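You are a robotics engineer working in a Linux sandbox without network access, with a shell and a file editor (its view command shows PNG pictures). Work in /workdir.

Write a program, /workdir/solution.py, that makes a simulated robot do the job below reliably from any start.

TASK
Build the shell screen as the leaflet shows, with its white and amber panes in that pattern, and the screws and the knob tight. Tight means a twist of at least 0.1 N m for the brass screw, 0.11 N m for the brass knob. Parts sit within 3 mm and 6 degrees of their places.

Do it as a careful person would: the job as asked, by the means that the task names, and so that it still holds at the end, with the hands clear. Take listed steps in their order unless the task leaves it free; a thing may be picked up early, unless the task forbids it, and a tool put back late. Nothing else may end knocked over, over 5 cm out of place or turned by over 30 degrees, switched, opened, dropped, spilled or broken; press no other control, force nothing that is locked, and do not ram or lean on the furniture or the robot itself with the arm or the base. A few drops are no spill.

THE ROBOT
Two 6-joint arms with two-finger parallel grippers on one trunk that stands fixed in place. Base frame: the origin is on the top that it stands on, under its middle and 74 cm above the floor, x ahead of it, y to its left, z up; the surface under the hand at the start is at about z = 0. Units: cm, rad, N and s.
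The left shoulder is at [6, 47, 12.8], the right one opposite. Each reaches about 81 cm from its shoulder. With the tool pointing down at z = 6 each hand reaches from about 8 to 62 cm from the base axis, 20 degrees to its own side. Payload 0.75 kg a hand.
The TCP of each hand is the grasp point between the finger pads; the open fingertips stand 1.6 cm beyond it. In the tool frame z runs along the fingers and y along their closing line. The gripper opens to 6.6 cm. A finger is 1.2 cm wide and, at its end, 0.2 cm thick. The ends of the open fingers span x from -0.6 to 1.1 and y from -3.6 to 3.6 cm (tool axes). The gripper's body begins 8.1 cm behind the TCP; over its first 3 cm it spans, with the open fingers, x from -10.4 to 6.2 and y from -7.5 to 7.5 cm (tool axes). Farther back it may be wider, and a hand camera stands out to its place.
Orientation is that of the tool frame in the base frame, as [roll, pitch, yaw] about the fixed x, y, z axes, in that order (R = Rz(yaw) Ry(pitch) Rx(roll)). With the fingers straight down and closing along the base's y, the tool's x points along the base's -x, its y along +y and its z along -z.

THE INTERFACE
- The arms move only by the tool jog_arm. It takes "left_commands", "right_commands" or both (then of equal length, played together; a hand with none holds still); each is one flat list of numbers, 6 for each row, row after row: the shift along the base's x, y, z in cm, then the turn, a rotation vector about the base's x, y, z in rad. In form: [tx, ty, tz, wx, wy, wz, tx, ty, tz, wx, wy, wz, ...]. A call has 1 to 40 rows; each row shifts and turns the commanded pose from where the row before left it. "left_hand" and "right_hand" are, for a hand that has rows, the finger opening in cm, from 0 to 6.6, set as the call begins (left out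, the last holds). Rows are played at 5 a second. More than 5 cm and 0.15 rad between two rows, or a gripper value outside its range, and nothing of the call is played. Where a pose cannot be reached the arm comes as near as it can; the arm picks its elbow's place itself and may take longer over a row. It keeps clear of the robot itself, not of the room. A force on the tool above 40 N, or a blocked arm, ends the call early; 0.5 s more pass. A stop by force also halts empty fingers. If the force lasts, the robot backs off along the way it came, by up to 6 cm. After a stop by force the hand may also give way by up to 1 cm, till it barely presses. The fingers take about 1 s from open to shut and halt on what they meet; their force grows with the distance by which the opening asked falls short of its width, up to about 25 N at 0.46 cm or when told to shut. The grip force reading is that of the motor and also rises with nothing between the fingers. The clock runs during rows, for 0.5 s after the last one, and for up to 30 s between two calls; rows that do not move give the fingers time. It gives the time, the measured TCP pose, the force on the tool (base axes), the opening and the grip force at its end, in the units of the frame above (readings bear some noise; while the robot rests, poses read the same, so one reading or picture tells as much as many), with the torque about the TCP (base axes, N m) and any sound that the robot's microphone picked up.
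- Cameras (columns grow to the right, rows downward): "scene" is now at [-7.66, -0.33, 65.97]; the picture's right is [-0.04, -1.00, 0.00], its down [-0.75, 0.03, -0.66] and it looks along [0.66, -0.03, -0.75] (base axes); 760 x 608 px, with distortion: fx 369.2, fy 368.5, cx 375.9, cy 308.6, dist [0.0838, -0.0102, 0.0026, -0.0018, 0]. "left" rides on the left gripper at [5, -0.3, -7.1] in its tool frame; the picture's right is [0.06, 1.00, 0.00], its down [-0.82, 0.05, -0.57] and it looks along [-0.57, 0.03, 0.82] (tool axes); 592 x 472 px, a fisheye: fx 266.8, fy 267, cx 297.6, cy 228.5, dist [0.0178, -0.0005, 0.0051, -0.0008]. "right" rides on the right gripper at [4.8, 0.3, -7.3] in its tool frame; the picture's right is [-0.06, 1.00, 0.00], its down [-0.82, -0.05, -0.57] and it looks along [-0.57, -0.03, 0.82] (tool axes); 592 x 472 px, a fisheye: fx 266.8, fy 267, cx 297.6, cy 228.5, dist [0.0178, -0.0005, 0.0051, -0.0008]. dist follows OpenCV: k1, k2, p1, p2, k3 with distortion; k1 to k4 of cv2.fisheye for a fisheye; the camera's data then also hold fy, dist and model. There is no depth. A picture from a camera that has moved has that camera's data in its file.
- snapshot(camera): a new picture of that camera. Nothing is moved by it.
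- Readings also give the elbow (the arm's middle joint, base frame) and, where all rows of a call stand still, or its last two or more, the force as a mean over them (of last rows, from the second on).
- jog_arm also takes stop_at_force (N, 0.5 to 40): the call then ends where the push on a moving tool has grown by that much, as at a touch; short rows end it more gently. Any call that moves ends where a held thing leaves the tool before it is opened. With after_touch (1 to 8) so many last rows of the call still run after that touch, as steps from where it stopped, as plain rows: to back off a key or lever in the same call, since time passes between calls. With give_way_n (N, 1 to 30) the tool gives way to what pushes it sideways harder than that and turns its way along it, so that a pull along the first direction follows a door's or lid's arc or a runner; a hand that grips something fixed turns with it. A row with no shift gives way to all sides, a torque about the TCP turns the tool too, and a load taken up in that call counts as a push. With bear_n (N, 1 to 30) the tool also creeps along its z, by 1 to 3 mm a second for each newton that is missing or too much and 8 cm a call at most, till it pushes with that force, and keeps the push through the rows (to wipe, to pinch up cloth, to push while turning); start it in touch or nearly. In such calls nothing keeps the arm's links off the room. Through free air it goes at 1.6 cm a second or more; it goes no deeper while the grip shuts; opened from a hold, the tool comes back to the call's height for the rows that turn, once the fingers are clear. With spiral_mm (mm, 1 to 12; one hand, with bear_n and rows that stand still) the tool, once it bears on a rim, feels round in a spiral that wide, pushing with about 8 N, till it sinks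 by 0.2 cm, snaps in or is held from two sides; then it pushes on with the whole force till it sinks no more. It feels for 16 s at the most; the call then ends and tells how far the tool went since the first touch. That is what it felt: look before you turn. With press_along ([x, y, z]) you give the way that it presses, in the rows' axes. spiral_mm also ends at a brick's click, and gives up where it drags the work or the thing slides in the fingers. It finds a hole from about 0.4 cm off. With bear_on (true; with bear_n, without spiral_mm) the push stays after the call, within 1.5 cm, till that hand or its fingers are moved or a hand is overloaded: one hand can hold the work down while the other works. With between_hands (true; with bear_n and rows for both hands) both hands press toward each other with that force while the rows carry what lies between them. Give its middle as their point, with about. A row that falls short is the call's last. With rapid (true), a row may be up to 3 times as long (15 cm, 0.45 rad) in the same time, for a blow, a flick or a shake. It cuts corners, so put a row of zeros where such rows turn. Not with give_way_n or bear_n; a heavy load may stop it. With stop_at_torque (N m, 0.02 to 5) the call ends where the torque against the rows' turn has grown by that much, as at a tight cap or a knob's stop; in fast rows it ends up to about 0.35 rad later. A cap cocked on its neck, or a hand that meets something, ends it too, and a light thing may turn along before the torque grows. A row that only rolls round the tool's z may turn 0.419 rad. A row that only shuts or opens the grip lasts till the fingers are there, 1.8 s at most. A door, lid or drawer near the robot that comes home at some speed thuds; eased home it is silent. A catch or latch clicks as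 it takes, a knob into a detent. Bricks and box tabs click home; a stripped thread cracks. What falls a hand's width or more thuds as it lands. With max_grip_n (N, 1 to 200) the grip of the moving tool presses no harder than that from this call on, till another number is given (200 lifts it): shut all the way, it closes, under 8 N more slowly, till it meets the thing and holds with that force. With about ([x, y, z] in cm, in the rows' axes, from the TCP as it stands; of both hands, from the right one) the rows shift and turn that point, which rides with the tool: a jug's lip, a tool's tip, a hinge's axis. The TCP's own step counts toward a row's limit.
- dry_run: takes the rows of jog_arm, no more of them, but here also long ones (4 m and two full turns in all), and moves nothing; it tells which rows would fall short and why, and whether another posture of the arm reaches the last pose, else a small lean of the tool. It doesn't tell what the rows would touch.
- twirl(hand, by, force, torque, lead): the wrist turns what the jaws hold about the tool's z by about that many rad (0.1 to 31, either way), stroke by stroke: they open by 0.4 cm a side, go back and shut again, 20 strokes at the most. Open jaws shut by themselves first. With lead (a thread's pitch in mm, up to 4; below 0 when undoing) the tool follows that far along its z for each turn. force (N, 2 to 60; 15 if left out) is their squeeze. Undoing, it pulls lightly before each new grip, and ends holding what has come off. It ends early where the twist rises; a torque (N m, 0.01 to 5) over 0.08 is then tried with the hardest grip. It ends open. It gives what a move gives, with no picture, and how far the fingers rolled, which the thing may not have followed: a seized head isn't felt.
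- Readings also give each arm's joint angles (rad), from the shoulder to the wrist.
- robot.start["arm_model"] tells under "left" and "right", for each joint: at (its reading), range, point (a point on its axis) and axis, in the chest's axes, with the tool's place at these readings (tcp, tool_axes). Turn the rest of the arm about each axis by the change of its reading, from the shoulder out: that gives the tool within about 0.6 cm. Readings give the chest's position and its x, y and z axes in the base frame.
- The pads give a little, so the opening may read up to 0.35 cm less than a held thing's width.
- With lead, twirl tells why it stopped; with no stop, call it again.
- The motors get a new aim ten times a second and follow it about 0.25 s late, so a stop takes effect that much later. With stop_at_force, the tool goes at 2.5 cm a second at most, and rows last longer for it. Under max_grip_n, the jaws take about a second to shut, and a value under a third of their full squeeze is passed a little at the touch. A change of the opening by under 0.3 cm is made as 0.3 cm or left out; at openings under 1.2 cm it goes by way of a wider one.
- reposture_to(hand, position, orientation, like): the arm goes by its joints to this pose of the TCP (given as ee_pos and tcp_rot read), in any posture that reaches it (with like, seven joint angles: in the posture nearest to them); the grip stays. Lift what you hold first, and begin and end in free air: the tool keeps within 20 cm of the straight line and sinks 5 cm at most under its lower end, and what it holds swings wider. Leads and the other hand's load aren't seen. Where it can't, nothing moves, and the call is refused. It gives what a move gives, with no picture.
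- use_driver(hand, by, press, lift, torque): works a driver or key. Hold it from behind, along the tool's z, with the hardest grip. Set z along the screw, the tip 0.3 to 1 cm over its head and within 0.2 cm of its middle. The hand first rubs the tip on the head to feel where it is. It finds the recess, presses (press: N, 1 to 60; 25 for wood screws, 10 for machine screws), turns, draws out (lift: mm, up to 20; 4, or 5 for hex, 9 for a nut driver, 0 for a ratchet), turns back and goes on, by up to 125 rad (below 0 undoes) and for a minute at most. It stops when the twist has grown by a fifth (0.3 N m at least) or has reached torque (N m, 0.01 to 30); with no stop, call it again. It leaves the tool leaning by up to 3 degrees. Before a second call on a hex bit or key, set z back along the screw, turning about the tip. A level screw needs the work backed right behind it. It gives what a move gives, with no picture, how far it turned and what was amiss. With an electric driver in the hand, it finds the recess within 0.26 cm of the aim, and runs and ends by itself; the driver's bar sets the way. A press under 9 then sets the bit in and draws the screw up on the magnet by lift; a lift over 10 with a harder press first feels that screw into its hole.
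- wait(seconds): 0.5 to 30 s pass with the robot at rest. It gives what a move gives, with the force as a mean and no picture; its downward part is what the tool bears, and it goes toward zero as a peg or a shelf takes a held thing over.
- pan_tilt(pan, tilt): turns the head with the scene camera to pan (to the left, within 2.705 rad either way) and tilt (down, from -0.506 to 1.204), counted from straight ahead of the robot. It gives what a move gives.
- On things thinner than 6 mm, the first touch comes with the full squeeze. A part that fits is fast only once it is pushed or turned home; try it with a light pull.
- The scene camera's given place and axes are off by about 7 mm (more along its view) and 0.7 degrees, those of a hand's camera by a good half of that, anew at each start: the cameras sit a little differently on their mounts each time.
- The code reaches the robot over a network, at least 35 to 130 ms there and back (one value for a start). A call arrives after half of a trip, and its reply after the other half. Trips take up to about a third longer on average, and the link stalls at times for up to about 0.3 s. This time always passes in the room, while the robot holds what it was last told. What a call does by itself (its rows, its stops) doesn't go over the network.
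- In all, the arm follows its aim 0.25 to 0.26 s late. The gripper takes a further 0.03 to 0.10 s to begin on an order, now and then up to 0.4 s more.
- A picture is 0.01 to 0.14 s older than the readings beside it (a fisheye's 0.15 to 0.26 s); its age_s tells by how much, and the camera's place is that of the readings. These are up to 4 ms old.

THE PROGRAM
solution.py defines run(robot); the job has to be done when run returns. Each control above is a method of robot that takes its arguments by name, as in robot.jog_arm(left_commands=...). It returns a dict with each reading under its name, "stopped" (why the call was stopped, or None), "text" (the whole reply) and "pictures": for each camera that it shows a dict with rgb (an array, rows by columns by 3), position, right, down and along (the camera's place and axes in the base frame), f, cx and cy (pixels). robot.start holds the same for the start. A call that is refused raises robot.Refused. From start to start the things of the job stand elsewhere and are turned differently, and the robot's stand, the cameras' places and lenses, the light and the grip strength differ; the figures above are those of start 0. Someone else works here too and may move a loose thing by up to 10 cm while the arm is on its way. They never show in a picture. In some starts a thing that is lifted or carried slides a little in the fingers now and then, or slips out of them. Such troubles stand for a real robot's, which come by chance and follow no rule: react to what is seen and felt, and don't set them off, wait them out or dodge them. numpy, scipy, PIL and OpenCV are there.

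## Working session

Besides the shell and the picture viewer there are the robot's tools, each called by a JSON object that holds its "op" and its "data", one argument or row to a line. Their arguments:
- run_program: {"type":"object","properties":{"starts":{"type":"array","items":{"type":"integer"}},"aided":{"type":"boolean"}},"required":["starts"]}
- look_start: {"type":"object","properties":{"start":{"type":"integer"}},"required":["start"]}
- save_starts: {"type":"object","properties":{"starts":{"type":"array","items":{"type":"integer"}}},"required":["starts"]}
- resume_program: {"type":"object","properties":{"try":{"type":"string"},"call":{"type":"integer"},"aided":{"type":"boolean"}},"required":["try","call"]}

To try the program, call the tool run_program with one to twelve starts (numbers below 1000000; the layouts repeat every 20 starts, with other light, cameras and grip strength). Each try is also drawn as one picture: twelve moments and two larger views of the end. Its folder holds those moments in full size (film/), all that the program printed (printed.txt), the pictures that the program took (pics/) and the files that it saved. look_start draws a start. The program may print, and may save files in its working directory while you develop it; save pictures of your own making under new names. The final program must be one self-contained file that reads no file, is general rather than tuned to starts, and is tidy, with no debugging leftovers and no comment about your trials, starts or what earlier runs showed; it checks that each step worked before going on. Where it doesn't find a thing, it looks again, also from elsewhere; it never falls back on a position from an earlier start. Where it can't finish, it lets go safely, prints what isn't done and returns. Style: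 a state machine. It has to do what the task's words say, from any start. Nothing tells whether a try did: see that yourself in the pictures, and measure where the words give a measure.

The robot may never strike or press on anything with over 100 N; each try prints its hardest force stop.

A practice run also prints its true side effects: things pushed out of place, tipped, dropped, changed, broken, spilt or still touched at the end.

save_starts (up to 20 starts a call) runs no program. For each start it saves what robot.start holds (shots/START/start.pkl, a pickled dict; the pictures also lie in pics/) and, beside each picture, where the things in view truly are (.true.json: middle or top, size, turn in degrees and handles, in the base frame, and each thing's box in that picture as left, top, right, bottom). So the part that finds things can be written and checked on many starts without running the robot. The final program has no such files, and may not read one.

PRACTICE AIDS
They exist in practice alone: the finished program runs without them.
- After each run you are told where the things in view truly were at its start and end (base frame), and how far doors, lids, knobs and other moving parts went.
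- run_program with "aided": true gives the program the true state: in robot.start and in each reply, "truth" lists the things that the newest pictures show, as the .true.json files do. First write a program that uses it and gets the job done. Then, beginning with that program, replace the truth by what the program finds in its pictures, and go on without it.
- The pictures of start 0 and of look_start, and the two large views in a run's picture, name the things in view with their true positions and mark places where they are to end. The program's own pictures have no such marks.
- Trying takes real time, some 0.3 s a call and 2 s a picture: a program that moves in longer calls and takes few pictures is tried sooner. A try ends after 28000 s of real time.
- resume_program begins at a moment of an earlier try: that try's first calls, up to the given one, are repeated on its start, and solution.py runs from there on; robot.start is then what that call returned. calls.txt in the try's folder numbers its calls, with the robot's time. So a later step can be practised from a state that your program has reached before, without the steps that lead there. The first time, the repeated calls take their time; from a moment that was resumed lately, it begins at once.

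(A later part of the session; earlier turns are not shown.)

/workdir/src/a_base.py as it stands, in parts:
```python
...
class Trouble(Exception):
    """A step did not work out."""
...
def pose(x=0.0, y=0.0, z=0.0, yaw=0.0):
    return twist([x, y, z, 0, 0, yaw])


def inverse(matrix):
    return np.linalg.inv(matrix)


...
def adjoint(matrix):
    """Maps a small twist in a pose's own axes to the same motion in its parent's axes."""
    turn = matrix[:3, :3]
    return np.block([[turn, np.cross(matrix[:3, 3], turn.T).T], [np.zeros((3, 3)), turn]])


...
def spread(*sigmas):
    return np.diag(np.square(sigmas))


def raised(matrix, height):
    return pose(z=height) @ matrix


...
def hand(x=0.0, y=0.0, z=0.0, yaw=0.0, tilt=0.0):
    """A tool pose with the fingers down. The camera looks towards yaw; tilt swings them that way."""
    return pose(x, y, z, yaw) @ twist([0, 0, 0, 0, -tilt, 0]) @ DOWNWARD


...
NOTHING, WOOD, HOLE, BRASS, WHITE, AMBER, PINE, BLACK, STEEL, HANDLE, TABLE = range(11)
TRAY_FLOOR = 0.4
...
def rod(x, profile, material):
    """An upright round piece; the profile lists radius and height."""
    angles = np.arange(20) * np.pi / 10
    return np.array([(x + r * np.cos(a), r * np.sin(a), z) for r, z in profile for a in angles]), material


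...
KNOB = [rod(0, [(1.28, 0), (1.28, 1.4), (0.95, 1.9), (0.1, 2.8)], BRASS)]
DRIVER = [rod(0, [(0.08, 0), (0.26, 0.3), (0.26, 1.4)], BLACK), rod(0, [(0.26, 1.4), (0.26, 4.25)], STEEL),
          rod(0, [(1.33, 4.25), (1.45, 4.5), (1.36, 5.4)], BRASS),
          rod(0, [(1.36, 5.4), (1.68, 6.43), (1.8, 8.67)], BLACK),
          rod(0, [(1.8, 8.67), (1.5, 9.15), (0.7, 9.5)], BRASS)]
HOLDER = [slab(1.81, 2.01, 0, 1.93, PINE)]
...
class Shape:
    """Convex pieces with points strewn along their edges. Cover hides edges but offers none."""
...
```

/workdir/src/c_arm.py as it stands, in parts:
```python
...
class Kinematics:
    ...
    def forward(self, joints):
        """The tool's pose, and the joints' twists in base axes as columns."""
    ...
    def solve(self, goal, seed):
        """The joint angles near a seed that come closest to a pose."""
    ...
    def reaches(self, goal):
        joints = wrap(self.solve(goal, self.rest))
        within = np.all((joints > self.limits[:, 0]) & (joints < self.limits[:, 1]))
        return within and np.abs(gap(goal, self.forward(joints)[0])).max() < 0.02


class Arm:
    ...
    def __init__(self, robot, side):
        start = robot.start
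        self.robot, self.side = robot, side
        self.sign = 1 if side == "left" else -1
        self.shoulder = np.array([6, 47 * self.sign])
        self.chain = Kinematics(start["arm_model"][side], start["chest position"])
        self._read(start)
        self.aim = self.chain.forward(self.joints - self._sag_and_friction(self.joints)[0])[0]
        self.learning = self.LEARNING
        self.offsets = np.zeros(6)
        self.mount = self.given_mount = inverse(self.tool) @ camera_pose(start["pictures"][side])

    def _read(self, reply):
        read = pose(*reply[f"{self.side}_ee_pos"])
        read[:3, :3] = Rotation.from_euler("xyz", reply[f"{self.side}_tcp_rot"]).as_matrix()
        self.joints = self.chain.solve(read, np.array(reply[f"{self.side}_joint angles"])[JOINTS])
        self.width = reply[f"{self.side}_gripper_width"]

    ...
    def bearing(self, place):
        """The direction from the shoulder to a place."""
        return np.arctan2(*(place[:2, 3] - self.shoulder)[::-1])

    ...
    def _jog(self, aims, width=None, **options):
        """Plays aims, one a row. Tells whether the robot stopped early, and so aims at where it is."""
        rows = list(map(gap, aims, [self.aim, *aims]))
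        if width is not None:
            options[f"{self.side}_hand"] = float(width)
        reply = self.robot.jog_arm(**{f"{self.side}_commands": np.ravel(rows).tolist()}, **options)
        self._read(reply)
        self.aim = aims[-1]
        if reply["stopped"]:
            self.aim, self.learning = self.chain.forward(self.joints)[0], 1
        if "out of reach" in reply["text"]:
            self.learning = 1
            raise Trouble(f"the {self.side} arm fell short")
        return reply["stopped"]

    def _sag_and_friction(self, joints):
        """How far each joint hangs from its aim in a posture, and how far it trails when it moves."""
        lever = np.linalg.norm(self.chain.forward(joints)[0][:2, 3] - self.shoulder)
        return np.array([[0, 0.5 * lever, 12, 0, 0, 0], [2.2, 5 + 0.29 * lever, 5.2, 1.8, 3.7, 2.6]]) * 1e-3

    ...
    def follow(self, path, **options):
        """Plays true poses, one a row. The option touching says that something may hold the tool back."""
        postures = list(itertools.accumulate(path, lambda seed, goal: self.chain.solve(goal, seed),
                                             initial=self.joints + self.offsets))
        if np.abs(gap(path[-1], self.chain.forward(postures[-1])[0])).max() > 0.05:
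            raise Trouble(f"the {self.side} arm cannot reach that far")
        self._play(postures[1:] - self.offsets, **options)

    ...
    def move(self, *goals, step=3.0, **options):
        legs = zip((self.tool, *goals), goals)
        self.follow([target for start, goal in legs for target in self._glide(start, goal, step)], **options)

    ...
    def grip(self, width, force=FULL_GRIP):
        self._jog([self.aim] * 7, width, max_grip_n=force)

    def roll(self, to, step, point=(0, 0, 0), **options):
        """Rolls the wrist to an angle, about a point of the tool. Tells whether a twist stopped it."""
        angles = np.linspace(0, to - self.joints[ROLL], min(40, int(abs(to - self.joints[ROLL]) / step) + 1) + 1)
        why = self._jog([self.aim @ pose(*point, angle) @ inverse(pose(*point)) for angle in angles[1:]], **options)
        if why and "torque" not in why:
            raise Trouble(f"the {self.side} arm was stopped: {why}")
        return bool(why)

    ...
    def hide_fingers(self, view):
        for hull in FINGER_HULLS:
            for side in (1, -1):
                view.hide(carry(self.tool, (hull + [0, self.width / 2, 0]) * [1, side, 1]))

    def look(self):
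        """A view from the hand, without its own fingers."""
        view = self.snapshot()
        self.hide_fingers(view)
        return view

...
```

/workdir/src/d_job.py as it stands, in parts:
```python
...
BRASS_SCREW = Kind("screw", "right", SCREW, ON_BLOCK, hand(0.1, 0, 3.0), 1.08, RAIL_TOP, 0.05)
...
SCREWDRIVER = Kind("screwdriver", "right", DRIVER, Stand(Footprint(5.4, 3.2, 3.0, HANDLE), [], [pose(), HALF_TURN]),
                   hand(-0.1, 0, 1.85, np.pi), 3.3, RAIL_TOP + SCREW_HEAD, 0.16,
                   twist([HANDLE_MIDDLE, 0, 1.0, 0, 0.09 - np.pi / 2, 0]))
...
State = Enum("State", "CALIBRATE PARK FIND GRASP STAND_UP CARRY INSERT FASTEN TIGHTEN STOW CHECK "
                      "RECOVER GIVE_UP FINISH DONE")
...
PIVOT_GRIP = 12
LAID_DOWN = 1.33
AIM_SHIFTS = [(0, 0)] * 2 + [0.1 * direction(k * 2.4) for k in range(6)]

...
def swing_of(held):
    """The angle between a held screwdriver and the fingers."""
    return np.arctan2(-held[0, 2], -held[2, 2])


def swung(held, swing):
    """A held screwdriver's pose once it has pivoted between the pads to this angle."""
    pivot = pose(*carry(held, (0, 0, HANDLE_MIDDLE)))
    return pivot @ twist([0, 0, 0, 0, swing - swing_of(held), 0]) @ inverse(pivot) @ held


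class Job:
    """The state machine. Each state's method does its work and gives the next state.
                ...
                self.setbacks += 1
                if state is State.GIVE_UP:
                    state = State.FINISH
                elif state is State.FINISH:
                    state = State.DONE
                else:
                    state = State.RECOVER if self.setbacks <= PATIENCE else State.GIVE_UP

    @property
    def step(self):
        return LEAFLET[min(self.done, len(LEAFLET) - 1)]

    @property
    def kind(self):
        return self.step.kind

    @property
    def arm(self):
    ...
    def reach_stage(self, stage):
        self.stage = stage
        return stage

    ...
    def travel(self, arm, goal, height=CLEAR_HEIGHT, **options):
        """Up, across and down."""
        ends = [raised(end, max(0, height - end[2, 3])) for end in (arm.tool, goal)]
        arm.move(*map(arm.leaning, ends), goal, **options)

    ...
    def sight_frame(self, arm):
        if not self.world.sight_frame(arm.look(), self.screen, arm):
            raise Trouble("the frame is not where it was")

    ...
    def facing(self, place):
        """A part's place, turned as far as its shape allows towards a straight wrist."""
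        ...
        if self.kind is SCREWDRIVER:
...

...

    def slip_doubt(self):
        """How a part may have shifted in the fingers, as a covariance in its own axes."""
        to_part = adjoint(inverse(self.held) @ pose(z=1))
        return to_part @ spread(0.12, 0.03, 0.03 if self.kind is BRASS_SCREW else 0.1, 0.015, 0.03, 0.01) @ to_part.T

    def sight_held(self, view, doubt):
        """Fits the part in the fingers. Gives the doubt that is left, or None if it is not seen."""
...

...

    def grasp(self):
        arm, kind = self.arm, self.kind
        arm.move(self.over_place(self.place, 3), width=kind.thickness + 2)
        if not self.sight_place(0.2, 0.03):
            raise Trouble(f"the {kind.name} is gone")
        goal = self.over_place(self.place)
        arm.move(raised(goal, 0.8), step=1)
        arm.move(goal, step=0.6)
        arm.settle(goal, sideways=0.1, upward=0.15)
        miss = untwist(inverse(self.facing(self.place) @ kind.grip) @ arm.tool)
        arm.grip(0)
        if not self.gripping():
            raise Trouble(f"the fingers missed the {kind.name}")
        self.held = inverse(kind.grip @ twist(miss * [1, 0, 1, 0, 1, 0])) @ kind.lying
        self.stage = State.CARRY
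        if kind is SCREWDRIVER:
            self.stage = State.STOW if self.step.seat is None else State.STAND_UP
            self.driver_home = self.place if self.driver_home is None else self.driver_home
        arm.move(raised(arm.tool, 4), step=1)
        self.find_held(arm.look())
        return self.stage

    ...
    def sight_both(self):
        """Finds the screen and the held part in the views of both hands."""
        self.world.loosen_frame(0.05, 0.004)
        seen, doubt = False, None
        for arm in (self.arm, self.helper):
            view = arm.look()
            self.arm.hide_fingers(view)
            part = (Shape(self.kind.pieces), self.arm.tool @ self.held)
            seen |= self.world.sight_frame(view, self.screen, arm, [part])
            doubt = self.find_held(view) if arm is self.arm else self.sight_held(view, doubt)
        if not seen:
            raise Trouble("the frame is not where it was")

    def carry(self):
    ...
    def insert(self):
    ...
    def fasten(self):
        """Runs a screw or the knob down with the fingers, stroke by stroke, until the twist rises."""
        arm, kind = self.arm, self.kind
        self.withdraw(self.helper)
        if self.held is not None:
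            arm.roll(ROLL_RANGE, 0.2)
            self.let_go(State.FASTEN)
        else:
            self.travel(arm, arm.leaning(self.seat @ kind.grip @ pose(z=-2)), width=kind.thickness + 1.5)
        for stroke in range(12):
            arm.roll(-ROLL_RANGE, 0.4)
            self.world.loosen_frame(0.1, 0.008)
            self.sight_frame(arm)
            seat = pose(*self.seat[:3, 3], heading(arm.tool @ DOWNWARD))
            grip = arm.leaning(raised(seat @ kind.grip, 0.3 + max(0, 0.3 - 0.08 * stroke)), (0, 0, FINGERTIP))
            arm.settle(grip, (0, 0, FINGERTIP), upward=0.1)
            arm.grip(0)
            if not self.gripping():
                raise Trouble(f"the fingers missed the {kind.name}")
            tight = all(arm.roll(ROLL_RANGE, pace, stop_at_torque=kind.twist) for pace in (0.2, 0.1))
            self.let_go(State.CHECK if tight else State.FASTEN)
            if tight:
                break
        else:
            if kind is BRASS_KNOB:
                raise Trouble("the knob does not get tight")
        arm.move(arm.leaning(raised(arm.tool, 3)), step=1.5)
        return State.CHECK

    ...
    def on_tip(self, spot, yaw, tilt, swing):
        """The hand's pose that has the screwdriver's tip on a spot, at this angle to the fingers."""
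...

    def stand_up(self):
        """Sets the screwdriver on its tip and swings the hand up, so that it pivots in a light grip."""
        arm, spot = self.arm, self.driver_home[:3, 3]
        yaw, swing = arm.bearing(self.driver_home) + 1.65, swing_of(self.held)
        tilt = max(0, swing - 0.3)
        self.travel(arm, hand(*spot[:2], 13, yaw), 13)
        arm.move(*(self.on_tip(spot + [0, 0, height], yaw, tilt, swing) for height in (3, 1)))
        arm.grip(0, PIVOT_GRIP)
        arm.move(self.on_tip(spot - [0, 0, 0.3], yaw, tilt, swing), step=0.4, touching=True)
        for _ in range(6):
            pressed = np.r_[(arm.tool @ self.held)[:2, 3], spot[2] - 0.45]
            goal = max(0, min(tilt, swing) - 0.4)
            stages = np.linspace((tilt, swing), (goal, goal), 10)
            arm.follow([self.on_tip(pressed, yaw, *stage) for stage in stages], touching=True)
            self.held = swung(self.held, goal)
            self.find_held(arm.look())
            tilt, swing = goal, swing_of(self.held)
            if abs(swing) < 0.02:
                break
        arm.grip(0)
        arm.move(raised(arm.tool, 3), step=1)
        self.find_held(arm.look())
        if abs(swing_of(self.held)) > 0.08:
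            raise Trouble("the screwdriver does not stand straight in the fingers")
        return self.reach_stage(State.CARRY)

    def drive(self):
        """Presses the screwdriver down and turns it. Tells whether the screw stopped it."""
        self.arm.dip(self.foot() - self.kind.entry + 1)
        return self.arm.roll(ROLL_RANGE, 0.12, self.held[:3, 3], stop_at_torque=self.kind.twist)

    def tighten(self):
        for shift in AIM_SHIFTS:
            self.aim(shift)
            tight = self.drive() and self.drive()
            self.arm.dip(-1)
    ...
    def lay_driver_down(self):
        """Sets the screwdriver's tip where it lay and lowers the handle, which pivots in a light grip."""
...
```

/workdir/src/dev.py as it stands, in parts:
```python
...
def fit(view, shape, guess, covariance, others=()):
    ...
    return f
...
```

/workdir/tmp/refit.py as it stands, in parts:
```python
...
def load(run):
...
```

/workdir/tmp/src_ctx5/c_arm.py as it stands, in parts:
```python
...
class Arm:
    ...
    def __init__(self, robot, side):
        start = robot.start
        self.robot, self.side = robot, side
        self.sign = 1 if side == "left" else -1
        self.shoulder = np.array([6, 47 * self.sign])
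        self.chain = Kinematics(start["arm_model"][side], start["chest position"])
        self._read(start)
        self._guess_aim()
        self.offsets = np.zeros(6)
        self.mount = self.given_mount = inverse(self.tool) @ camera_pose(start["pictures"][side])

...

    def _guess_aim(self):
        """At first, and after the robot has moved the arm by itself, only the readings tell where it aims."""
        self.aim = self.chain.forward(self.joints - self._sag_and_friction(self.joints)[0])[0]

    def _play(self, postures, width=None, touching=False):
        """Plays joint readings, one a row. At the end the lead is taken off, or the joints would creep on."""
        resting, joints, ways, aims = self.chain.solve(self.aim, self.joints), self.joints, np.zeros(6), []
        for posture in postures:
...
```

```bash
cd /workdir && for r in 025 029; do echo == $r; grep -v "fit " runs/$r*/printed.txt | cut -c1-200 | head -70; done; awk '/#745/{p=1} /== #753/{p=0} p' runs/030*/printed.txt | grep -v "fit " | cut -c1-200
```

```text
== 025
== #687 t=1312 FASTEN step 12 screw frame (23.80,-2.75,0.00|0.0,0.0,-8.3)
[{'name': 'brass screw', 'centre': [13.2, -1.5, 17.2], 'size': [1.1, 1.1, 2.0], 'yaw': 157.0, 'tilt': 0, 'foot_top_z': [16.2, 18.2]}]
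   #689 right -> (13.44,-1.04,19.53|0.0,-0.0,57.3) err [0.17 -0.04 0.22|0.5 -0.1 -0.0] F [-0.5, -7.8, -4.5] w 2.18 
[{'name': 'brass screw', 'centre': [13.2, -1.5, 17.2], 'size': [1.1, 1.1, 2.0], 'yaw': 157.0, 'tilt': 0, 'foot_top_z': [16.2, 18.2]}]
   #691 right -> (13.41,-1.14,19.43|0.0,-0.0,57.3) err [0.05 0.15 0.25|0.5 -0.1 0.0] F [0.1, -1.8, -1.9] w 2.18 T
  ROLL 0.3 {'stop_at_torque': 0.03} rolled 0.296 1322.5 (13.44,-0.97,19.76|0.5,-0.4,40.3) Tz -0.044 [0.14, -0.08, 0.05] F [-0.3, -6.6, -4.2] w 2.18 0.0 roll 0.717
  ROLL 0.3 {'stop_at_torque': 0.03} rolled 0.301 1324.3 (13.45,-0.95,19.80|0.5,-0.4,23.1) Tz -0.032 [-0.04, -0.05, 0.03] F [-0.9, -3.1, -2.2] w 2.18 0.1 roll 1.018
  ROLL -0.6 {} rolled -0.593 1326.2 (13.43,-0.88,19.85|0.4,-0.7,57.1) Tz 0.036 [-0.09, -0.01, -0.04] F [1.3, 2.9, 1.0] w 2.18 0.0 roll 0.426
GRIP 0 1328.5 (13.42,-0.87,19.88|0.4,-0.8,57.1) Tz -0.004 [0.14, -0.04, 0.01] F [0.4, -1.9, -1.9] w 0.0 19.4 roll 0.426
  ROLL 2.0 {'stop_at_torque': 0.05} rolled 1.990 1333.1 (13.43,-0.87,19.80|0.7,0.6,-56.9) Tz -0.053 [-0.28, 0.0, 0.04] F [-0.1, 7.9, 2.2] w 0.0 20.1 roll 2.416
OPEN 1335.5 (13.44,-0.86,19.80|0.6,0.6,-57.2) Tz -0.007 [0.07, -0.04, 0.01] F [-0.2, 4.1, 0.6] w 2.21 0.0 roll 2.421
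[{'name': 'brass screw', 'centre': [13.2, -1.5, 17.2], 'size': [1.1, 1.1, 2.0], 'yaw': 157.0, 'tilt': 0, 'foot_top_z': [16.2, 18.2]}]
   #699 right -> (13.50,-1.06,19.53|0.0,-0.0,57.3) err [0.06 -0.00 0.22|0.2 0.1 -0.3] F [-1.2, -4.8, -2.0] w 2.21 
[{'name': 'brass screw', 'centre': [13.2, -1.5, 17.2], 'size': [1.1, 1.1, 2.0], 'yaw': 157.0, 'tilt': 0, 'foot_top_z': [16.2, 18.2]}]
   #701 right -> (13.43,-1.15,19.43|0.0,-0.0,57.3) err [0.14 0.07 -0.05|0.2 0.0 -0.2] F [0.0, -1.3, -1.1] w 2.21 T
GRIP 1 1345.1 (13.40,-1.01,19.37|0.2,-0.4,57.5) Tz 0.002 [-0.18, 0.12, -0.01] F [1.4, 9.4, 3.5] w 0.97 25.4 roll 0.421
   #703 jog_arm STOP stopped in row 16 (right hand): the torque grew by the amount asked; the commanded pose is now the measured one stopped in row 16 (right hand): the torque grew by the amount asked
  ROLL 2.0 {'stop_at_torque': 0.05} rolled 1.532 1352.5 (13.51,-1.18,19.38|0.1,0.1,-30.5) Tz 0.045 [-0.14, -0.07, -0.05] F [0.5, 5.1, 4.8] w 0.97 25.0 roll 1.951
OPEN 1354.7 (13.50,-1.18,19.36|0.1,0.1,-30.4) Tz 0.030 [-0.24, 0.0, -0.04] F [-0.3, 5.2, 2.8] w 2.16 0.1 roll 1.95
[{'name': 'brass screw', 'centre': [13.1, -1.4, 17.2], 'size': [1.1, 1.1, 2.0], 'yaw': 73.0, 'tilt': 0, 'foot_top_z': [16.2, 18.2]}]
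   #706 right -> (13.45,-0.90,19.53|0.0,-0.0,57.3) err [0.17 0.07 -0.16|0.1 -0.8 0.1] F [2.8, 13.0, 8.9] w 2.14 
[{'name': 'brass screw', 'centre': [13.1, -1.4, 17.2], 'size': [1.1, 1.1, 2.0], 'yaw': 73.0, 'tilt': 0, 'foot_top_z': [16.2, 18.2]}]
   #708 right -> (13.42,-0.98,19.43|0.0,-0.0,57.3) err [0.20 0.16 -0.05|0.5 -0.5 0.0] F [1.8, 9.8, 7.3] w 2.16 T
GRIP 2 1363.2 (13.45,-0.79,19.39|-0.1,-0.7,57.4) Tz -0.021 [-0.22, 0.08, 0.01] F [1.0, 8.3, 5.5] w 0.97 25.2 roll 0.421
  ROLL 0.4 {'stop_at_torque': 0.08} rolled 0.387 1367.8 (13.50,-0.92,19.39|-0.1,-0.5,35.2) Tz -0.095 [0.31, -0.01, 0.11] F [1.2, -1.9, -3.4] w 0.97 24.8 roll 0.808
  ROLL 0.4 {'stop_at_torque': 0.08} rolled 0.397 1370.4 (13.62,-1.02,19.37|0.1,-0.3,12.2) Tz -0.133 [-0.06, 0.08, 0.13] F [1.6, 5.4, 5.7] w 0.99 25.2 roll 1.204
  ROLL 0.4 {'stop_at_torque': 0.08} rolled 0.391 1373.1 (13.84,-1.10,19.39|0.2,0.0,-10.5) Tz -0.133 [-0.09, -0.08, 0.13] F [2.1, 2.3, 3.7] w 0.97 24.8 roll 1.597
OPEN 1375.7 (13.83,-1.11,19.37|0.2,0.1,-10.6) Tz 0.020 [-0.26, 0.02, -0.03] F [0.6, 4.7, 2.5] w 2.16 0.1 roll 1.599
[{'name': 'brass screw', 'centre': [13.1, -1.4, 17.2], 'size': [1.1, 1.1, 2.0], 'yaw': 61.0, 'tilt': 0, 'foot_top_z': [16.2, 18.2]}]
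   #715 right -> (13.40,-0.94,19.53|0.0,-0.0,57.3) err [0.05 -0.06 -0.17|-0.1 -0.2 0.2] F [1.1, 2.5, 1.2] w 2.16 
[{'name': 'brass screw', 'centre': [13.1, -1.4, 17.2], 'size': [1.1, 1.1, 2.0], 'yaw': 61.0, 'tilt': 0, 'foot_top_z': [16.2, 18.2]}]
   #717 right -> (13.42,-1.01,19.43|0.0,-0.0,57.3) err [0.04 0.06 -0.06|0.1 -0.3 0.2] F [0.9, 3.5, 2.0] w 2.16 T
GRIP 3 1384.2 (13.34,-0.93,19.37|-0.1,-0.2,57.5) Tz -0.015 [-0.12, 0.03, 0.01] F [0.6, 2.6, 0.3] w 0.97 24.8 roll 0.421
  ROLL 0.4 {'stop_at_torque': 0.1} rolled 0.384 1388.8 (13.41,-0.99,19.35|-0.1,-0.1,35.3) Tz -0.148 [0.24, -0.12, 0.16] F [-1.0, -4.7, 0.4] w 0.97 25.4 roll 0.806
  ROLL 0.4 {'stop_at_torque': 0.1} rolled 0.406 1391.5 (13.60,-1.04,19.36|0.0,-0.1,11.8) Tz -0.114 [0.14, -0.03, 0.12] F [0.8, 1.8, -0.5] w 0.99 25.3 roll 1.211
  ROLL 0.4 {'stop_at_torque': 0.1} rolled 0.394 1394.1 (13.76,-1.04,19.41|0.3,0.0,-10.9) Tz -0.116 [-0.37, 0.14, 0.1] F [3.0, 9.6, 11.5] w 0.97 25.1 roll 1.606
OPEN 1397.2 (13.74,-1.05,19.39|0.4,0.1,-11.1) Tz 0.011 [-0.24, -0.03, -0.02] F [0.3, 4.6, 2.8] w 2.16 0.1 roll 1.607
[{'name': 'brass screw', 'centre': [13.1, -1.4, 17.2], 'size': [1.1, 1.1, 2.0], 'yaw': 60.0, 'tilt': 0, 'foot_top_z': [16.2, 18.2]}]
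   #724 right -> (13.39,-0.93,19.53|0.0,-0.0,57.3) err [0.07 -0.00 -0.15|-0.1 -0.2 -0.1] F [-0.7, -7.0, -4.4] w 2.16 
[{'name': 'brass screw', 'centre': [13.1, -1.4, 17.2], 'size': [1.1, 1.1, 2.0], 'yaw': 60.0, 'tilt': 0, 'foot_top_z': [16.2, 18.2]}]
   #726 right -> (13.39,-1.01,19.43|0.0,-0.0,57.3) err [-0.02 0.12 -0.07|0.0 0.1 -0.1] F [0.9, 11.4, 6.7] w 2.16 T
GRIP 4 1405.6 (13.36,-0.89,19.35|0.2,-0.0,57.2) Tz 0.041 [-0.24, -0.02, -0.05] F [2.4, 8.5, 3.8] w 0.97 24.8 roll 0.422
  ROLL 0.4 {'stop_at_torque': 0.12} rolled 0.384 1410.8 (13.44,-0.96,19.37|0.2,0.0,35.1) Tz -0.115 [0.14, 0.0, 0.12] F [2.2, 5.4, 3.5] w 0.97 24.7 roll 0.806
  ROLL 0.4 {'stop_at_torque': 0.12} rolled 0.402 1413.4 (13.52,-1.03,19.38|0.1,0.0,12.0) Tz -0.135 [0.11, 0.0, 0.14] F [0.0, 3.3, 1.8] w 0.99 25.0 roll 1.208
  ROLL 0.4 {'stop_at_torque': 0.12} rolled 0.399 1416.0 (13.62,-1.13,19.39|0.1,-0.0,-11.0) Tz -0.091 [-0.02, 0.05, 0.09] F [1.9, 2.4, 2.0] w 0.97 24.7 roll 1.607
OPEN 1418.2 (13.48,-1.09,19.39|0.1,0.1,-11.2) Tz -0.017 [0.07, -0.04, 0.02] F [-0.6, -2.7, -1.4] w 2.16 0.0 roll 1.616
[{'name': 'brass screw', 'centre': [13.1, -1.3, 17.2], 'size': [1.1, 1.1, 2.0], 'yaw': 59.0, 'tilt': 0, 'foot_top_z': [16.2, 18.2]}]
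   #733 right -> (13.39,-0.85,19.53|0.0,-0.0,57.3) err [0.12 -0.11 -0.09|-0.2 -0.1 -0.1] F [-0.6, -4.7, -3.2] w 2.16 
[{'name': 'brass screw', 'centre': [13.1, -1.3, 17.2], 'size': [1.1, 1.1, 2.0], 'yaw': 59.0, 'tilt': 0, 'foot_top_z': [16.2, 18.2]}]
   #735 right -> (13.38,-0.94,19.43|0.0,-0.0,57.3) err [0.08 0.04 -0.06|-0.0 -0.0 -0.1] F [0.7, 6.5, 2.1] w 2.16 T
GRIP 5 1426.6 (13.31,-0.89,19.38|0.0,0.1,57.4) Tz 0.001 [0.26, -0.05, 0.01] F [-1.4, -3.4, -0.7] w 0.99 25.2 roll 0.422
  ROLL 0.4 {'stop_at_torque': 0.15} rolled 0.387 1431.2 (13.42,-0.97,19.36|-0.2,0.1,35.1) Tz -0.131 [0.22, 0.02, 0.14] F [1.2, 0.3, -1.0] w 0.94 25.0 roll 0.81
  ROLL 0.4 {'stop_at_torque': 0.15} rolled 0.400 1433.9 (13.57,-1.03,19.37|-0.3,0.0,12.0) Tz -0.120 [-0.21, 0.06, 0.11] F [1.3, 3.5, 2.6] w 0.99 24.8 roll 1.211
  ROLL 0.4 {'stop_at_torque': 0.15} rolled 0.405 1436.5 (13.62,-1.05,19.40|-0.2,0.0,-11.3) Tz -0.150 [-0.22, 0.08, 0.14] F [2.4, 8.9, 7.3] w 0.97 25.1 roll 1.614
OPEN 1438.7 (13.58,-1.00,19.35|-0.0,0.0,-11.5) Tz -0.033 [-0.3, 0.1, 0.02] F [3.5, 11.1, 5.7] w 2.16 0.0 roll 1.618
[{'name': 'brass screw', 'centre': [13.1, -1.4, 17.2], 'size': [1.1, 1.1, 2.0], 'yaw': 58.0, 'tilt': 0, 'foot_top_z': [16.2, 18.2]}]
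   #742 right -> (13.33,-0.97,19.53|0.0,-0.0,57.3) err [0.01 -0.09 -0.04|-0.1 0.0 -0.2] F [-0.7, -4.8, -2.8] w 2.16 
[{'name': 'brass screw', 'centre': [13.1, -1.4, 17.2], 'size': [1.1, 1.1, 2.0], 'yaw': 58.0, 'tilt': 0, 'foot_top_z': [16.2, 18.2]}]
   #744 right -> (13.35,-1.04,19.43|0.0,-0.0,57.3) err [-0.08 -0.02 0.14|-0.3 -0.0 0.1] F [-1.2, -8.5, -5.2] w 2.16 T
GRIP 6 1447.0 (13.18,-1.06,19.58|-0.1,0.2,57.4) Tz 0.018 [0.19, -0.05, -0.01] F [0.3, -4.8, 0.6] w 0.97 25.4 roll 0.424
  ROLL 0.4 {'stop_at_torque': 0.2} rolled 0.390 1449.6 (13.26,-1.05,19.57|-0.3,-0.1,35.1) Tz -0.053 [0.15, 0.02, 0.06] F [1.5, 4.5, 0.9] w 0.92 24.8 roll 0.815
  ROLL 0.4 {'stop_at_torque': 0.2} rolled 0.403 1452.6 (13.39,-1.09,19.57|-0.2,-0.1,11.7) Tz -0.071 [-0.02, 0.03, 0.07] F [1.8, 3.4, 2.1] w 0.92 24.6 roll 1.218
  ROLL 0.4 {'stop_at_torque': 0.2} rolled 0.394 1455.3 (13.44,-1.11,19.58|-0.0,0.2,-11.0) Tz -0.151 [-0.04, 0.0, 0.15] F [1.5, 0.4, 1.5] w 0.92 24.8 roll 1.613
OPEN 1457.5 (13.28,-1.07,19.56|0.1,0.3,-11.1) Tz -0.028 [-0.23, -0.03, 0.02] F [0.8, 3.9, 2.0] w 2.23 0.0 roll 1.616
[{'name': 'brass screw', 'centre': [13.0, -1.4, 17.2], 'size': [1.1, 1.1, 2.0], 'yaw': 58.0, 'tilt': 0, 'foot_top_z': [16.2, 18.2]}]
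   #751 right -> (13.35,-0.93,19.53|0.0,-0.0,57.3) err [-0.21 0.12 -0.08|-0.4 0.1 0.2] F [-1.1, 2.2, 0.0] w 2.23 
[{'name': 'brass screw', 'centre': [13.0, -1.4, 17.2], 'size': [1.1, 1.1, 2.0], 'yaw': 58.0, 'tilt': 0, 'foot_top_z': [16.2, 18.2]}]
   #753 right -> (13.36,-1.01,19.43|0.0,-0.0,57.3) err [-0.07 0.10 0.03|-0.1 -0.1 0.1] F [1.4, -2.3, -3.1] w 2.23 T
GRIP 7 1465.8 (13.31,-0.90,19.46|-0.0,0.0,57.4) Tz 0.028 [-0.32, -0.06, -0.04] F [-0.5, 8.1, 3.3] w 0.97 24.4 roll 0.424
  ROLL 0.4 {'stop_at_torque': 0.25} rolled 0.391 1468.8 (13.44,-0.93,19.48|-0.1,-0.1,34.8) Tz -0.089 [0.26, 0.01, 0.1] F [2.5, 2.9, 0.2] w 0.9 25.0 roll 0.815
== 029
== #732 t=1406 FASTEN step 12 screw frame (23.72,-2.84,-0.02|-0.1,-0.1,-8.2)
  TURN -2.0 {} rolled -1.986 tip [13.28 -1.21 18.35] 1409.5 (12.96,-1.34,24.68|-0.2,0.5,106.0) Tz -0.018 F [1.1, 9.9, 3.1] w 3.02 24.0 roll -0.419
PRESS [13.26 -1.21 18.23] 1416.7 (12.94,-1.34,24.56|-0.1,0.6,106.5) Tz -0.010 F [-1.2, -4.5, -1.4] w 3.02 24.7 roll -0.426
[([13.2, -1.5, 17.2], [1.1, 1.1, 2.0], 157.0, 0)]
  TURN 0.5 {'stop_at_torque': 0.15} rolled 0.496 tip [13.28 -1.26 18.32] 1418.5 (12.92,-1.22,24.65|-0.3,0.5,78.0) Tz 0.006 F [-2.1, -15.5, -8.9] w 3.02 24.3 roll 0.07
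[([13.2, -1.5, 17.2], [1.1, 1.1, 2.0], 157.0, 0)] [([23.6, -3.0, 8.4], [25.0, 10.0, 16.8], -8.0, 0)]
  TURN 0.5 {'stop_at_torque': 0.15} rolled 0.499 tip [13.22 -1.31 18.3 ] 1420.2 (12.92,-1.12,24.63|-0.2,0.4,49.4) Tz -0.049 F [-1.6, -7.7, -2.9] w 3.02 24.8 roll 0.569
[([13.2, -1.5, 17.2], [1.1, 1.1, 2.0], 157.0, 0)] [([23.6, -3.0, 8.4], [25.0, 10.0, 16.8], -8.0, 0)]
  TURN 0.5 {'stop_at_torque': 0.15} rolled 0.493 tip [13.18 -1.37 18.31] 1422.1 (12.98,-1.07,24.64|-0.2,0.2,21.1) Tz -0.006 F [-2.2, -13.8, -6.5] w 3.02 24.2 roll 1.061
[([13.2, -1.5, 17.2], [1.1, 1.1, 2.0], 157.0, 0)] [([23.6, -3.0, 8.4], [25.0, 10.0, 16.8], -8.0, 0)]
  TURN 0.5 {'stop_at_torque': 0.15} rolled 0.502 tip [13.16 -1.3  18.33] 1424.1 (13.14,-0.95,24.66|-0.1,0.3,-7.9) Tz 0.042 F [-1.5, -14.8, -5.0] w 3.02 23.4 roll 1.564
[([13.2, -1.5, 17.2], [1.1, 1.1, 2.0], 157.0, 0)] [([23.6, -3.0, 8.4], [25.0, 10.0, 16.8], -8.0, 0)]
  TURN 0.5 {'stop_at_torque': 0.15} rolled 0.493 tip [13.09 -1.17 18.33] 1425.9 (13.25,-0.87,24.66|-0.1,0.4,-36.2) Tz 0.028 F [1.2, 5.2, 9.2] w 3.02 23.7 roll 2.056
[([13.2, -1.4, 17.3], [1.1, 1.1, 2.0], 157.0, 0)] [([23.6, -3.0, 8.4], [25.0, 10.0, 16.8], -8.0, 0)]
  TURN 0.5 {'stop_at_torque': 0.15} rolled 0.494 tip [13.11 -0.99 18.2 ] 1427.7 (13.39,-0.80,24.53|-0.0,0.4,-64.6) Tz 0.026 F [2.1, 12.2, 13.6] w 3.0 24.2 roll 2.55
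[([13.2, -1.5, 17.2], [1.1, 1.1, 2.0], 131.0, 0)] [([23.6, -3.0, 8.4], [25.0, 10.0, 16.8], -8.0, 0)]
  TURN 0.5 {'stop_at_torque': 0.15} rolled 0.505 tip [13.28 -0.96 18.19] 1429.4 (13.60,-0.95,24.52|0.1,0.7,-93.8) Tz 0.072 F [2.1, 9.3, 12.6] w 3.0 23.9 roll 3.054
[([13.2, -1.5, 17.2], [1.1, 1.1, 2.0], 103.0, 0)] [([23.6, -3.0, 8.4], [25.0, 10.0, 16.8], -8.0, 0)]
  TURN 0.5 {'stop_at_torque': 0.15} rolled 0.004 tip [13.28 -0.96 18.19] 1430.4 (13.60,-0.96,24.52|0.1,0.7,-94.0) Tz 0.011 F [1.9, 11.2, 12.4] w 3.0 24.1 roll 3.058
[([13.2, -1.5, 17.2], [1.1, 1.1, 2.0], 103.0, 0)] [([23.6, -3.0, 8.4], [25.0, 10.0, 16.8], -8.0, 0)]
  TURN 0.5 {'stop_at_torque': 0.15} rolled -0.000 tip [13.28 -0.97 18.19] 1431.4 (13.60,-0.96,24.52|0.1,0.7,-94.0) Tz 0.020 F [0.7, 10.1, 11.7] w 3.0 24.4 roll 3.058
[([13.2, -1.5, 17.2], [1.1, 1.1, 2.0], 103.0, 0)] [([23.6, -3.0, 8.4], [25.0, 10.0, 16.8], -8.0, 0)]
END 1431.4 (13.60,-0.96,24.52|0.1,0.7,-94.0) Tz 0.020 F [0.7, 10.1, 11.7] w 3.0 24.4 roll 3.058
[([13.2, -1.5, 17.2], [1.1, 1.1, 2.0], 103.0, 0)] [([23.6, -3.0, 8.4], [25.0, 10.0, 16.8], -8.0, 0)]
[([13.2, -1.5, 17.2], [1.1, 1.1, 2.0], 103.0, 0)] [([13.4, -1.5, 24.5], [9.5, 3.6, 3.3], 111.0, 84)]
calls 759 real 206
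   #745 right -> (34.42,-4.76,19.56|0.0,-0.0,-140.9) err [-0.05 -0.00 -0.07|0.1 -0.0 0.1] F [-1.0, -1.9, -2.0] w 2.56 
   #746 grip (0,) w 0.92 force 24.6
   #747 jog_arm STOP stopped in row 26 (right hand): the torque grew by the amount asked; the commanded pose is now the measured one stopped in row 26 (right hand): the torque grew by the amount asked
   #747 roll (2.85, 0.2) {'stop_at_torque': 0.05} -> True at 2.01 Tz -0.114 (34.37,-5.01,19.61|0.0,-0.4,-58.5) w 0.92 
   #748 jog_arm STOP stopped in row 3 (right hand): the torque grew by the amount asked; the commanded pose is now the measured one stopped in row 3 (right hand): the torque grew by the amount asked; 
   #748 roll (2.85, 0.1) {'stop_at_torque': 0.05} -> True at 2.04 Tz -0.045 (34.38,-5.06,19.63|-0.1,-0.6,-60.2) w 0.92 
   #749 grip (2.58,) w 2.62 force 0.1
   #750 right -> (34.49,-4.96,22.62|0.3,-0.5,-60.0) err [-0.00 0.15 1.44|1.8 -1.1 0.2] F [3.1, 5.7, 3.9] w 2.62 
== #750 t=1470 CHECK step 13 screw frame (24.07,-2.97,-0.02|-0.1,-0.0,-9.5)
   #751 right -> (34.59,-4.70,22.76|-0.1,-0.0,-9.5) err [0.04 0.01 0.03|0.1 -0.4 0.4] F [-5.4, -6.9, -5.7] w 2.62 
   #753 right -> (22.00,-31.00,26.00|0.0,-0.0,34.4) err [0.06 0.00 0.05|-0.2 -0.6 0.3] F [4.6, 2.9, 4.4] w 2.62 
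```

```bash
cd /workdir && python3 - <<'E'
import re
def sub(f,a,b):
    s=open(f).read(); assert s.count(a)==1,(f,a,s.count(a)); open(f,'w').write(s.replace(a,b))
A,C,J='src/a_base.py','src/c_arm.py','src/d_job.py'
sub(A,'''DRIVER = [rod(0, [(0.08, 0), (0.26, 0.3), (0.26, 1.4)], BLACK), rod(0, [(0.26, 1.4), (0.26, 4.25)], STEEL),
          rod(0, [(1.33, 4.25), (1.45, 4.5), (1.36, 5.4)], BRASS),
          rod(0, [(1.36, 5.4), (1.68, 6.43), (1.8, 8.67)], BLACK),
          rod(0, [(1.8, 8.67), (1.5, 9.15), (0.7, 9.5)], BRASS)]''','''DRIVER = [rod(0, [(0.14, 0), (0.3, 0.35), (0.3, 1.4)], BLACK), rod(0, [(0.3, 1.4), (0.3, 4.25)], STEEL),
          rod(0, [(1.31, 4.25), (1.45, 4.5), (1.36, 5.4)], BRASS),
          rod(0, [(1.36, 5.4), (1.74, 6.43), (1.8, 8.67)], BLACK),
          rod(0, [(1.8, 8.67), (1.45, 9.15), (0.7, 9.5)], BRASS)]''')
sub(C,'''        self._read(start)
        self.aim = self.chain.forward(self.joints - self._sag_and_friction(self.joints)[0])[0]
        self.learning = self.LEARNING
''','''        self._read(start)
        self._guess_aim()
''')
sub(C,'''    @property
    def tool(self):''','''    def _guess_aim(self):
        """Takes the arm to be commanded to stay where it is. The next move tells how true that was."""
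        self.aim = self.chain.forward(self.joints - self._sag_and_friction(self.joints)[0])[0]
        self.learning = 1

    @property
    def tool(self):''')
sub(C,'''"""Plays aims, one a row. Tells whether the robot stopped early, and so aims at where it is."""''','''"""Plays aims, one a row. Tells why the robot stopped early, if it did."""''')
sub(C,'''            self.aim, self.learning = self.chain.forward(self.joints)[0], 1
''','''            self._guess_aim()
''')
sub(C,'''        if why and "torque" not in why:
            raise Trouble(f"the {self.side} arm was stopped: {why}")
        return bool(why)''','''        if why and "torque" not in why and "left the tool" not in why:
            raise Trouble(f"the {self.side} arm was stopped: {why}")
        return bool(why) and "torque" in why''')
s=open(J).read()
a=s.index('    def slip_doubt(self):'); b=s.index('    def grasp(self):')
s=s[:a]+'''    def slip_doubt(self, held):
        """How a part may have shifted in the fingers, as a covariance in its own axes."""
        to_part = adjoint(inverse(held) @ pose(z=1))
        return to_part @ spread(0.12, 0.03, 0.03 if self.kind is BRASS_SCREW else 0.1, 0.015, 0.03, 0.01) @ to_part.T

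    def fit_held(self, view, held, doubt):
        return fit(view, Shape(self.kind.pieces), self.arm.tool @ held, doubt, [(self.screen, self.world.frame)])

    def find_held(self, view):
        """Finds the part in its own hand's view, however far it has slid. Gives the doubt that is left."""
        found = self.fit_held(view, self.held, self.slip_doubt(self.held))
        if found.score < 0.55:
            swings = np.arange(-0.2, 1.9, 0.2) if self.kind is SCREWDRIVER else []
            guesses = [self.held] + [swung(self.held, swing) for swing in swings]
            found = max([found] + [self.fit_held(view, guess, 12 * self.slip_doubt(guess)) for guess in guesses],
                        key=lambda each: each.score)
        if found.score < 0.43:
            raise Trouble(f"the {self.kind.name} is not as it was in the fingers")
        self.held = inverse(self.arm.tool) @ found.pose
        if self.kind is SCREWDRIVER:
            return self.slip_doubt(self.held)
        return found.covariance + spread(0.03, 0.03, 0.08, 0.002, 0.002, 0.004)

'''+s[b:]
open(J,'w').write(s)
sub(J,'''        seen, doubt = False, None
        for arm in (self.arm, self.helper):
            view = arm.look()
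            self.arm.hide_fingers(view)
            part = (Shape(self.kind.pieces), self.arm.tool @ self.held)
            seen |= self.world.sight_frame(view, self.screen, arm, [part])
            doubt = self.find_held(view) if arm is self.arm else self.sight_held(view, doubt)
        if not seen:
            raise Trouble("the frame is not where it was")
''','''        views, seen = [], False
        for arm in (self.arm, self.helper):
            views.append(arm.look())
            self.arm.hide_fingers(views[-1])
            part = (Shape(self.kind.pieces), self.arm.tool @ self.held)
            seen |= self.world.sight_frame(views[-1], self.screen, arm, [part])
            if arm is self.arm:
                doubt = self.find_held(views[0])
        if not seen:
            raise Trouble("the frame is not where it was")
        found = self.fit_held(views[1], self.held, doubt)
        if found.score > 0.45:
            self.held = inverse(self.arm.tool) @ found.pose
''')
s=open(J).read()
a=s.index('    def stand_up(self):'); b=s.index('    def drive(self):')
s=s[:a]+'''    def stand_up(self):
        """Sets the screwdriver on its tip and swings the hand up, so that it pivots in a light grip.

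        It leans a little the way it is to pivot, so that the push on its tip helps.
        """
        arm, spot = self.arm, np.r_[self.driver_home[:2, 3] + (0, 7), TRAY_FLOOR]
        yaw = arm.bearing(self.driver_home) + 1.65
        self.travel(arm, hand(*spot[:2], 13, yaw), 13)
        self.find_held(arm.look())
        swing = swing_of(self.held)
        tilt = min(swing, STEEPEST_TILT)
        if swing > tilt + 0.12:
            self.lay_driver_down()
            raise Trouble("the screwdriver has to be taken anew")
        arm.move(*(self.on_tip(spot + [0, 0, height], yaw, tilt, swing) for height in (3, 1)))
        arm.grip(0, PIVOT_GRIP)
        arm.move(self.on_tip(spot - [0, 0, 0.4], yaw, tilt, swing), step=0.4, touching=True)
        for _ in range(6):
            pressed = (arm.tool @ self.held)[:3, 3] - [0, 0, 0.6]
            goal = max(0, swing - 0.5)
            stages = np.linspace((tilt, swing), (min(goal + 0.15 * np.sign(swing), STEEPEST_TILT), goal), 10)
            arm.follow([self.on_tip(pressed, yaw, *stage) for stage in stages], touching=True)
            self.held = swung(self.held, goal)
            self.find_held(arm.look())
            tilt, swing = stages[-1, 0], swing_of(self.held)
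            if abs(swing) < 0.04 or swing > STEEPEST_TILT:
                break
        arm.grip(0)
        arm.move(raised(arm.tool, 4), step=1)
        self.find_held(arm.look())
        if abs(swing_of(self.held)) > 0.1:
            raise Trouble("the screwdriver does not stand straight in the fingers")
        return self.reach_stage(State.CARRY)

'''+s[b:]
open(J,'w').write(s)
sub(J,'LAID_DOWN = 1.33\n','STEEPEST_TILT = 1.45\nLAID_DOWN = 1.33\n')
sub(J,'0.3 + max(0, 0.3 - 0.08 * stroke)','0.2 + max(0, 0.35 - 0.09 * stroke)')
E
cat > tmp/reach7.py <<'E'
import sys; sys.path.insert(0,'tmp')
from refit import *
import json
class R: pass
for s in range(20):
    r=R(); r.start=pickle.load(open(f'shots/{s}/start.pkl','rb')); r.Refused=Exception
    j=Job(r); j.done=14; arm=j.arm
    t=json.load(open(glob.glob(f'shots/{s}/pics/*scene.true.json')[0]))['things']
    rail=[x for x in t if x['name']=='top rail'][0]
    F=pose(*rail['centre'][:2],.4,np.radians(rail['yaw'])); F0=pose(34,-21.7,.4,np.radians(-8))
    home=F@inverse(F0)@pose(26.4,-35.4,.4,np.radians(-9))
    j.held=inverse(SCREWDRIVER.grip)@SCREWDRIVER.lying
    spot=np.r_[home[:2,3]+(0,7),.4]; yaw=arm.bearing(home)+1.65
    out=[]
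    g=j.facing(home)@SCREWDRIVER.grip
    q=arm.chain.solve(hand(*spot[:2],13,yaw),arm.chain.rest); qs=[q]
    for tl in np.r_[np.linspace(0,1.45,10)]:
        q=arm.chain.solve(j.on_tip(spot,yaw,tl,tl),q); qs.append(q)
    qs=np.array(qs)
    print(s,home[:2,3],'grasp',arm.chain.reaches(g),'margin',np.minimum(qs-arm.chain.limits[:,0],arm.chain.limits[:,1]-qs).min(0))
E
python3 tmp/reach7.py; ./build.py -r 030 753
```

```text
0 [ 26.4 -35.4] grasp True margin [2.23 0.68 0.74 1.94 0.44 0.22]
1 [ 27.1 -34.3] grasp True margin [2.22 0.66 0.79 1.92 0.43 0.24]
2 [ 27.27 -28.8 ] grasp True margin [2.1  0.58 0.95 1.88 0.4  0.34]
3 [ 26.47 -36.8 ] grasp True margin [2.27 0.69 0.71 1.95 0.45 0.2 ]
4 [ 27.81 -40.88] grasp True margin [2.43 0.71 0.66 1.96 0.46 0.16]
5 [ 27.92 -32.11] grasp True margin [2.18 0.62 0.87 1.9  0.42 0.29]
6 [ 27.34 -38.12] grasp True margin [2.33 0.7  0.7  1.95 0.45 0.19]
7 [ 27.95 -38.9 ] grasp True margin [2.37 0.7  0.7  1.94 0.45 0.19]
8 [ 28.21 -35.88] grasp True margin [2.29 0.66 0.78 1.92 0.44 0.24]
9 [ 26.97 -42.42] grasp True margin [2.46 0.73 0.6  1.98 0.47 0.13]
10 [ 28.03 -36.48] grasp True margin [2.3  0.67 0.76 1.93 0.44 0.22]
11 [ 27.12 -40.91] grasp True margin [2.41 0.72 0.63 1.97 0.47 0.15]
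12 [ 25.53 -38.13] grasp True margin [2.29 0.71 0.65 1.97 0.46 0.16]
13 [ 27.78 -39.56] grasp True margin [2.38 0.7  0.68 1.95 0.46 0.18]
14 [ 26.1 -30.5] grasp True margin [2.11 0.62 0.87 1.91 0.41 0.29]
15 [ 27.47 -39.82] grasp True margin [2.39 0.71 0.67 1.96 0.46 0.17]
16 [ 26.67 -35.72] grasp True margin [2.25 0.68 0.74 1.94 0.44 0.21]
17 [ 25.76 -36.54] grasp True margin [2.25 0.69 0.7  1.96 0.45 0.19]
18 [ 25.99 -32.78] grasp True margin [2.15 0.65 0.8  1.92 0.43 0.25]
19 [ 27.33 -39.38] grasp True margin [2.37 0.71 0.67 1.95 0.46 0.17]
resume at find
```

{"op": "resume_program", "data": {
  "try": "030_start0",
  "call": 753,
  "aided": true
}}

```text
start 0: the program ran to its end; ended at 1904 s after 149 calls; force stops 7, the hardest at 64 N; side effects: none; picture: runs/031_start0/film.png
truly, at the start (base frame, cm): screen frame middle [34.3, 2.7, 8.4], turned -4.0 degrees; white pane middle [24.2, 33.4, 3.4], turned -100.0 degrees; amber pane middle [36.1, 31.3, 3.4], turned -100.0 degrees; white pane middle [28.2, 32.7, 3.4], turned -100.0 degrees; amber pane middle [40.0, 30.6, 3.4], turned -100.0 degrees; white pane middle [32.1, 32.0, 3.4], turned -100.0 degrees; amber pane middle [43.9, 29.9, 3.4], turned -100.0 degrees; grooved post middle [26.2, 21.9, 8.3], turned -100.0 degrees; grooved post middle [38.0, 19.8, 8.3], turned -100.0 degrees; cross bar middle [35.1, -28.7, 1.2], turned -94.0 degrees; cross bar middle [30.3, -28.1, 1.2], turned -103.0 degrees; cross bar middle [25.6, -27.4, 1.2], turned -96.0 degrees; top rail middle [34.0, -21.7, 1.9], turned -8.0 degrees; brass screw middle [41.7, -35.8, 1.4], turned -98.0 degrees; brass screw middle [41.3, -39.3, 1.4], turned -98.0 degrees; brass knob middle [42.0, -29.6,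 1.8], turned -98.0 degrees
truly, at the end (base frame, cm): screen frame middle [24.2, -3.1, 8.4], turned -12.0 degrees; white pane middle [17.7, -1.7, 6.0], turned -12.0 degrees; amber pane middle [24.2, -3.1, 6.0], turned -12.0 degrees; white pane middle [30.8, -4.5, 6.0], turned -12.0 degrees; amber pane middle [17.7, -1.7, 13.6], turned -12.0 degrees; white pane middle [24.2, -3.0, 13.6], turned -13.0 degrees; amber pane middle [30.8, -4.5, 13.6], turned -12.0 degrees; grooved post middle [20.9, -2.4, 8.9], turned -12.0 degrees; grooved post middle [27.5, -3.8, 8.9], turned -12.0 degrees; cross bar middle [30.8, -4.5, 9.8], turned 168.0 degrees; cross bar middle [17.7, -1.7, 9.8], turned 168.0 degrees; cross bar middle [24.2, -3.1, 9.8], turned 168.0 degrees; top rail middle [24.2, -3.1, 17.6], turned -12.0 degrees; brass screw middle [13.9, -0.9, 17.2], turned 29.0 degrees; brass screw middle [34.5, -5.3, 17.2], turned 36.0 degrees; brass knob middle [42.2, -29.5, 1.8], turned -98.0 degrees
readings are from after the stop); the commanded pose is now the measured one stops so far: 6, the hardest at 64 N / stopped in row 25 (right hand): the force on the tool passed its limit at 61 N (the readings are from after the stop); the commanded pose is now the measured one
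   #894 right -> (26.74,-35.44,1.07|0.0,-0.0,170.9) err [0.50 -0.07 1.09|0.5 -1.2 0.0] F [-2.3, 1.1, 5.2] w 2.86 T
STOW: the right arm was stopped: stopped in row 25 (right hand): the force on the tool passed its limit at 61 N (the readings are from after the stop); the commanded pose is now the measured one
== #894 t=1873 GIVE_UP step 16 screwdriver frame (24.30,-2.91,-0.00|-0.0,-0.0,-12.0)
Not done: put back the screwdriver, fit the knob
   #895 jog_arm   stops so far: 6, the hardest at 64 N
   #895 right -> (33.14,-36.47,9.52|0.0,-0.0,170.9) err [-0.10 -0.04 -0.08|-0.2 0.3 0.1] F [-0.2, -0.5, -0.9] w 2.86 
   #896 jog_arm   stops so far: 6, the hardest at 64 N
   #896 right -> (33.14,-36.47,7.32|0.0,-0.0,170.9) err [0.06 0.02 0.09|-0.2 0.4 -0.1] F [1.9, -0.3, 0.8] w 2.86 
   #897 jog_arm   stops so far: 6, the hardest at 64 N
   #897 grip (0, 12) w 2.86 force 13.4
   #898 jog_arm   stops so far: 6, the hardest at 64 N
   #898 right -> (33.14,-36.47,6.32|0.0,-0.0,170.9) err [0.06 -0.07 -0.19|-0.0 -0.0 -0.0] F [2.8, 0.2, -0.3] w 2.86 T
   #899 jog_arm STOP stopped in row 25 (right hand): the force on the tool passed its limit at 62 N (the readings are from after the stop); the commanded pose is now the measured one stops so far: 7, the hardest at 64 N / stopped in row 25 (right hand): the force on the tool passed its limit at 62 N (the readings are from after the stop); the commanded pose is now the measured one
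   #899 right -> (26.74,-35.44,1.07|0.0,-0.0,170.9) err [0.42 0.02 1.07|0.2 -0.9 -0.4] F [0.0, 0.9, 4.0] w 2.86 T
GIVE_UP: the right arm was stopped: stopped in row 25 (right hand): the force on the tool passed its limit at 62 N (the readings are from after the stop); the commanded pose is now the measured one
== #899 t=1891 FINISH step 16 screwdriver frame (24.30,-2.91,-0.00|-0.0,-0.0,-12.0)
   #900 jog_arm   stops so far: 7, the hardest at 64 N
   #900 grip (6.6,) w 6.57 force 0.0
   #901 jog_arm   stops so far: 7, the hardest at 64 N
   #901 grip (4.359999999999999,) w 4.35 force 0.1
   #902 jog_arm   stops so far: 7, the hardest at 64 N
   #902 right -> (22.00,-31.00,26.00|0.0,-0.0,34.4) err [-0.42 -0.08 -0.11|1.6 -0.8 0.2] F [1.3, 2.1, 2.3] w 4.35 
calls 902 real 1176
```

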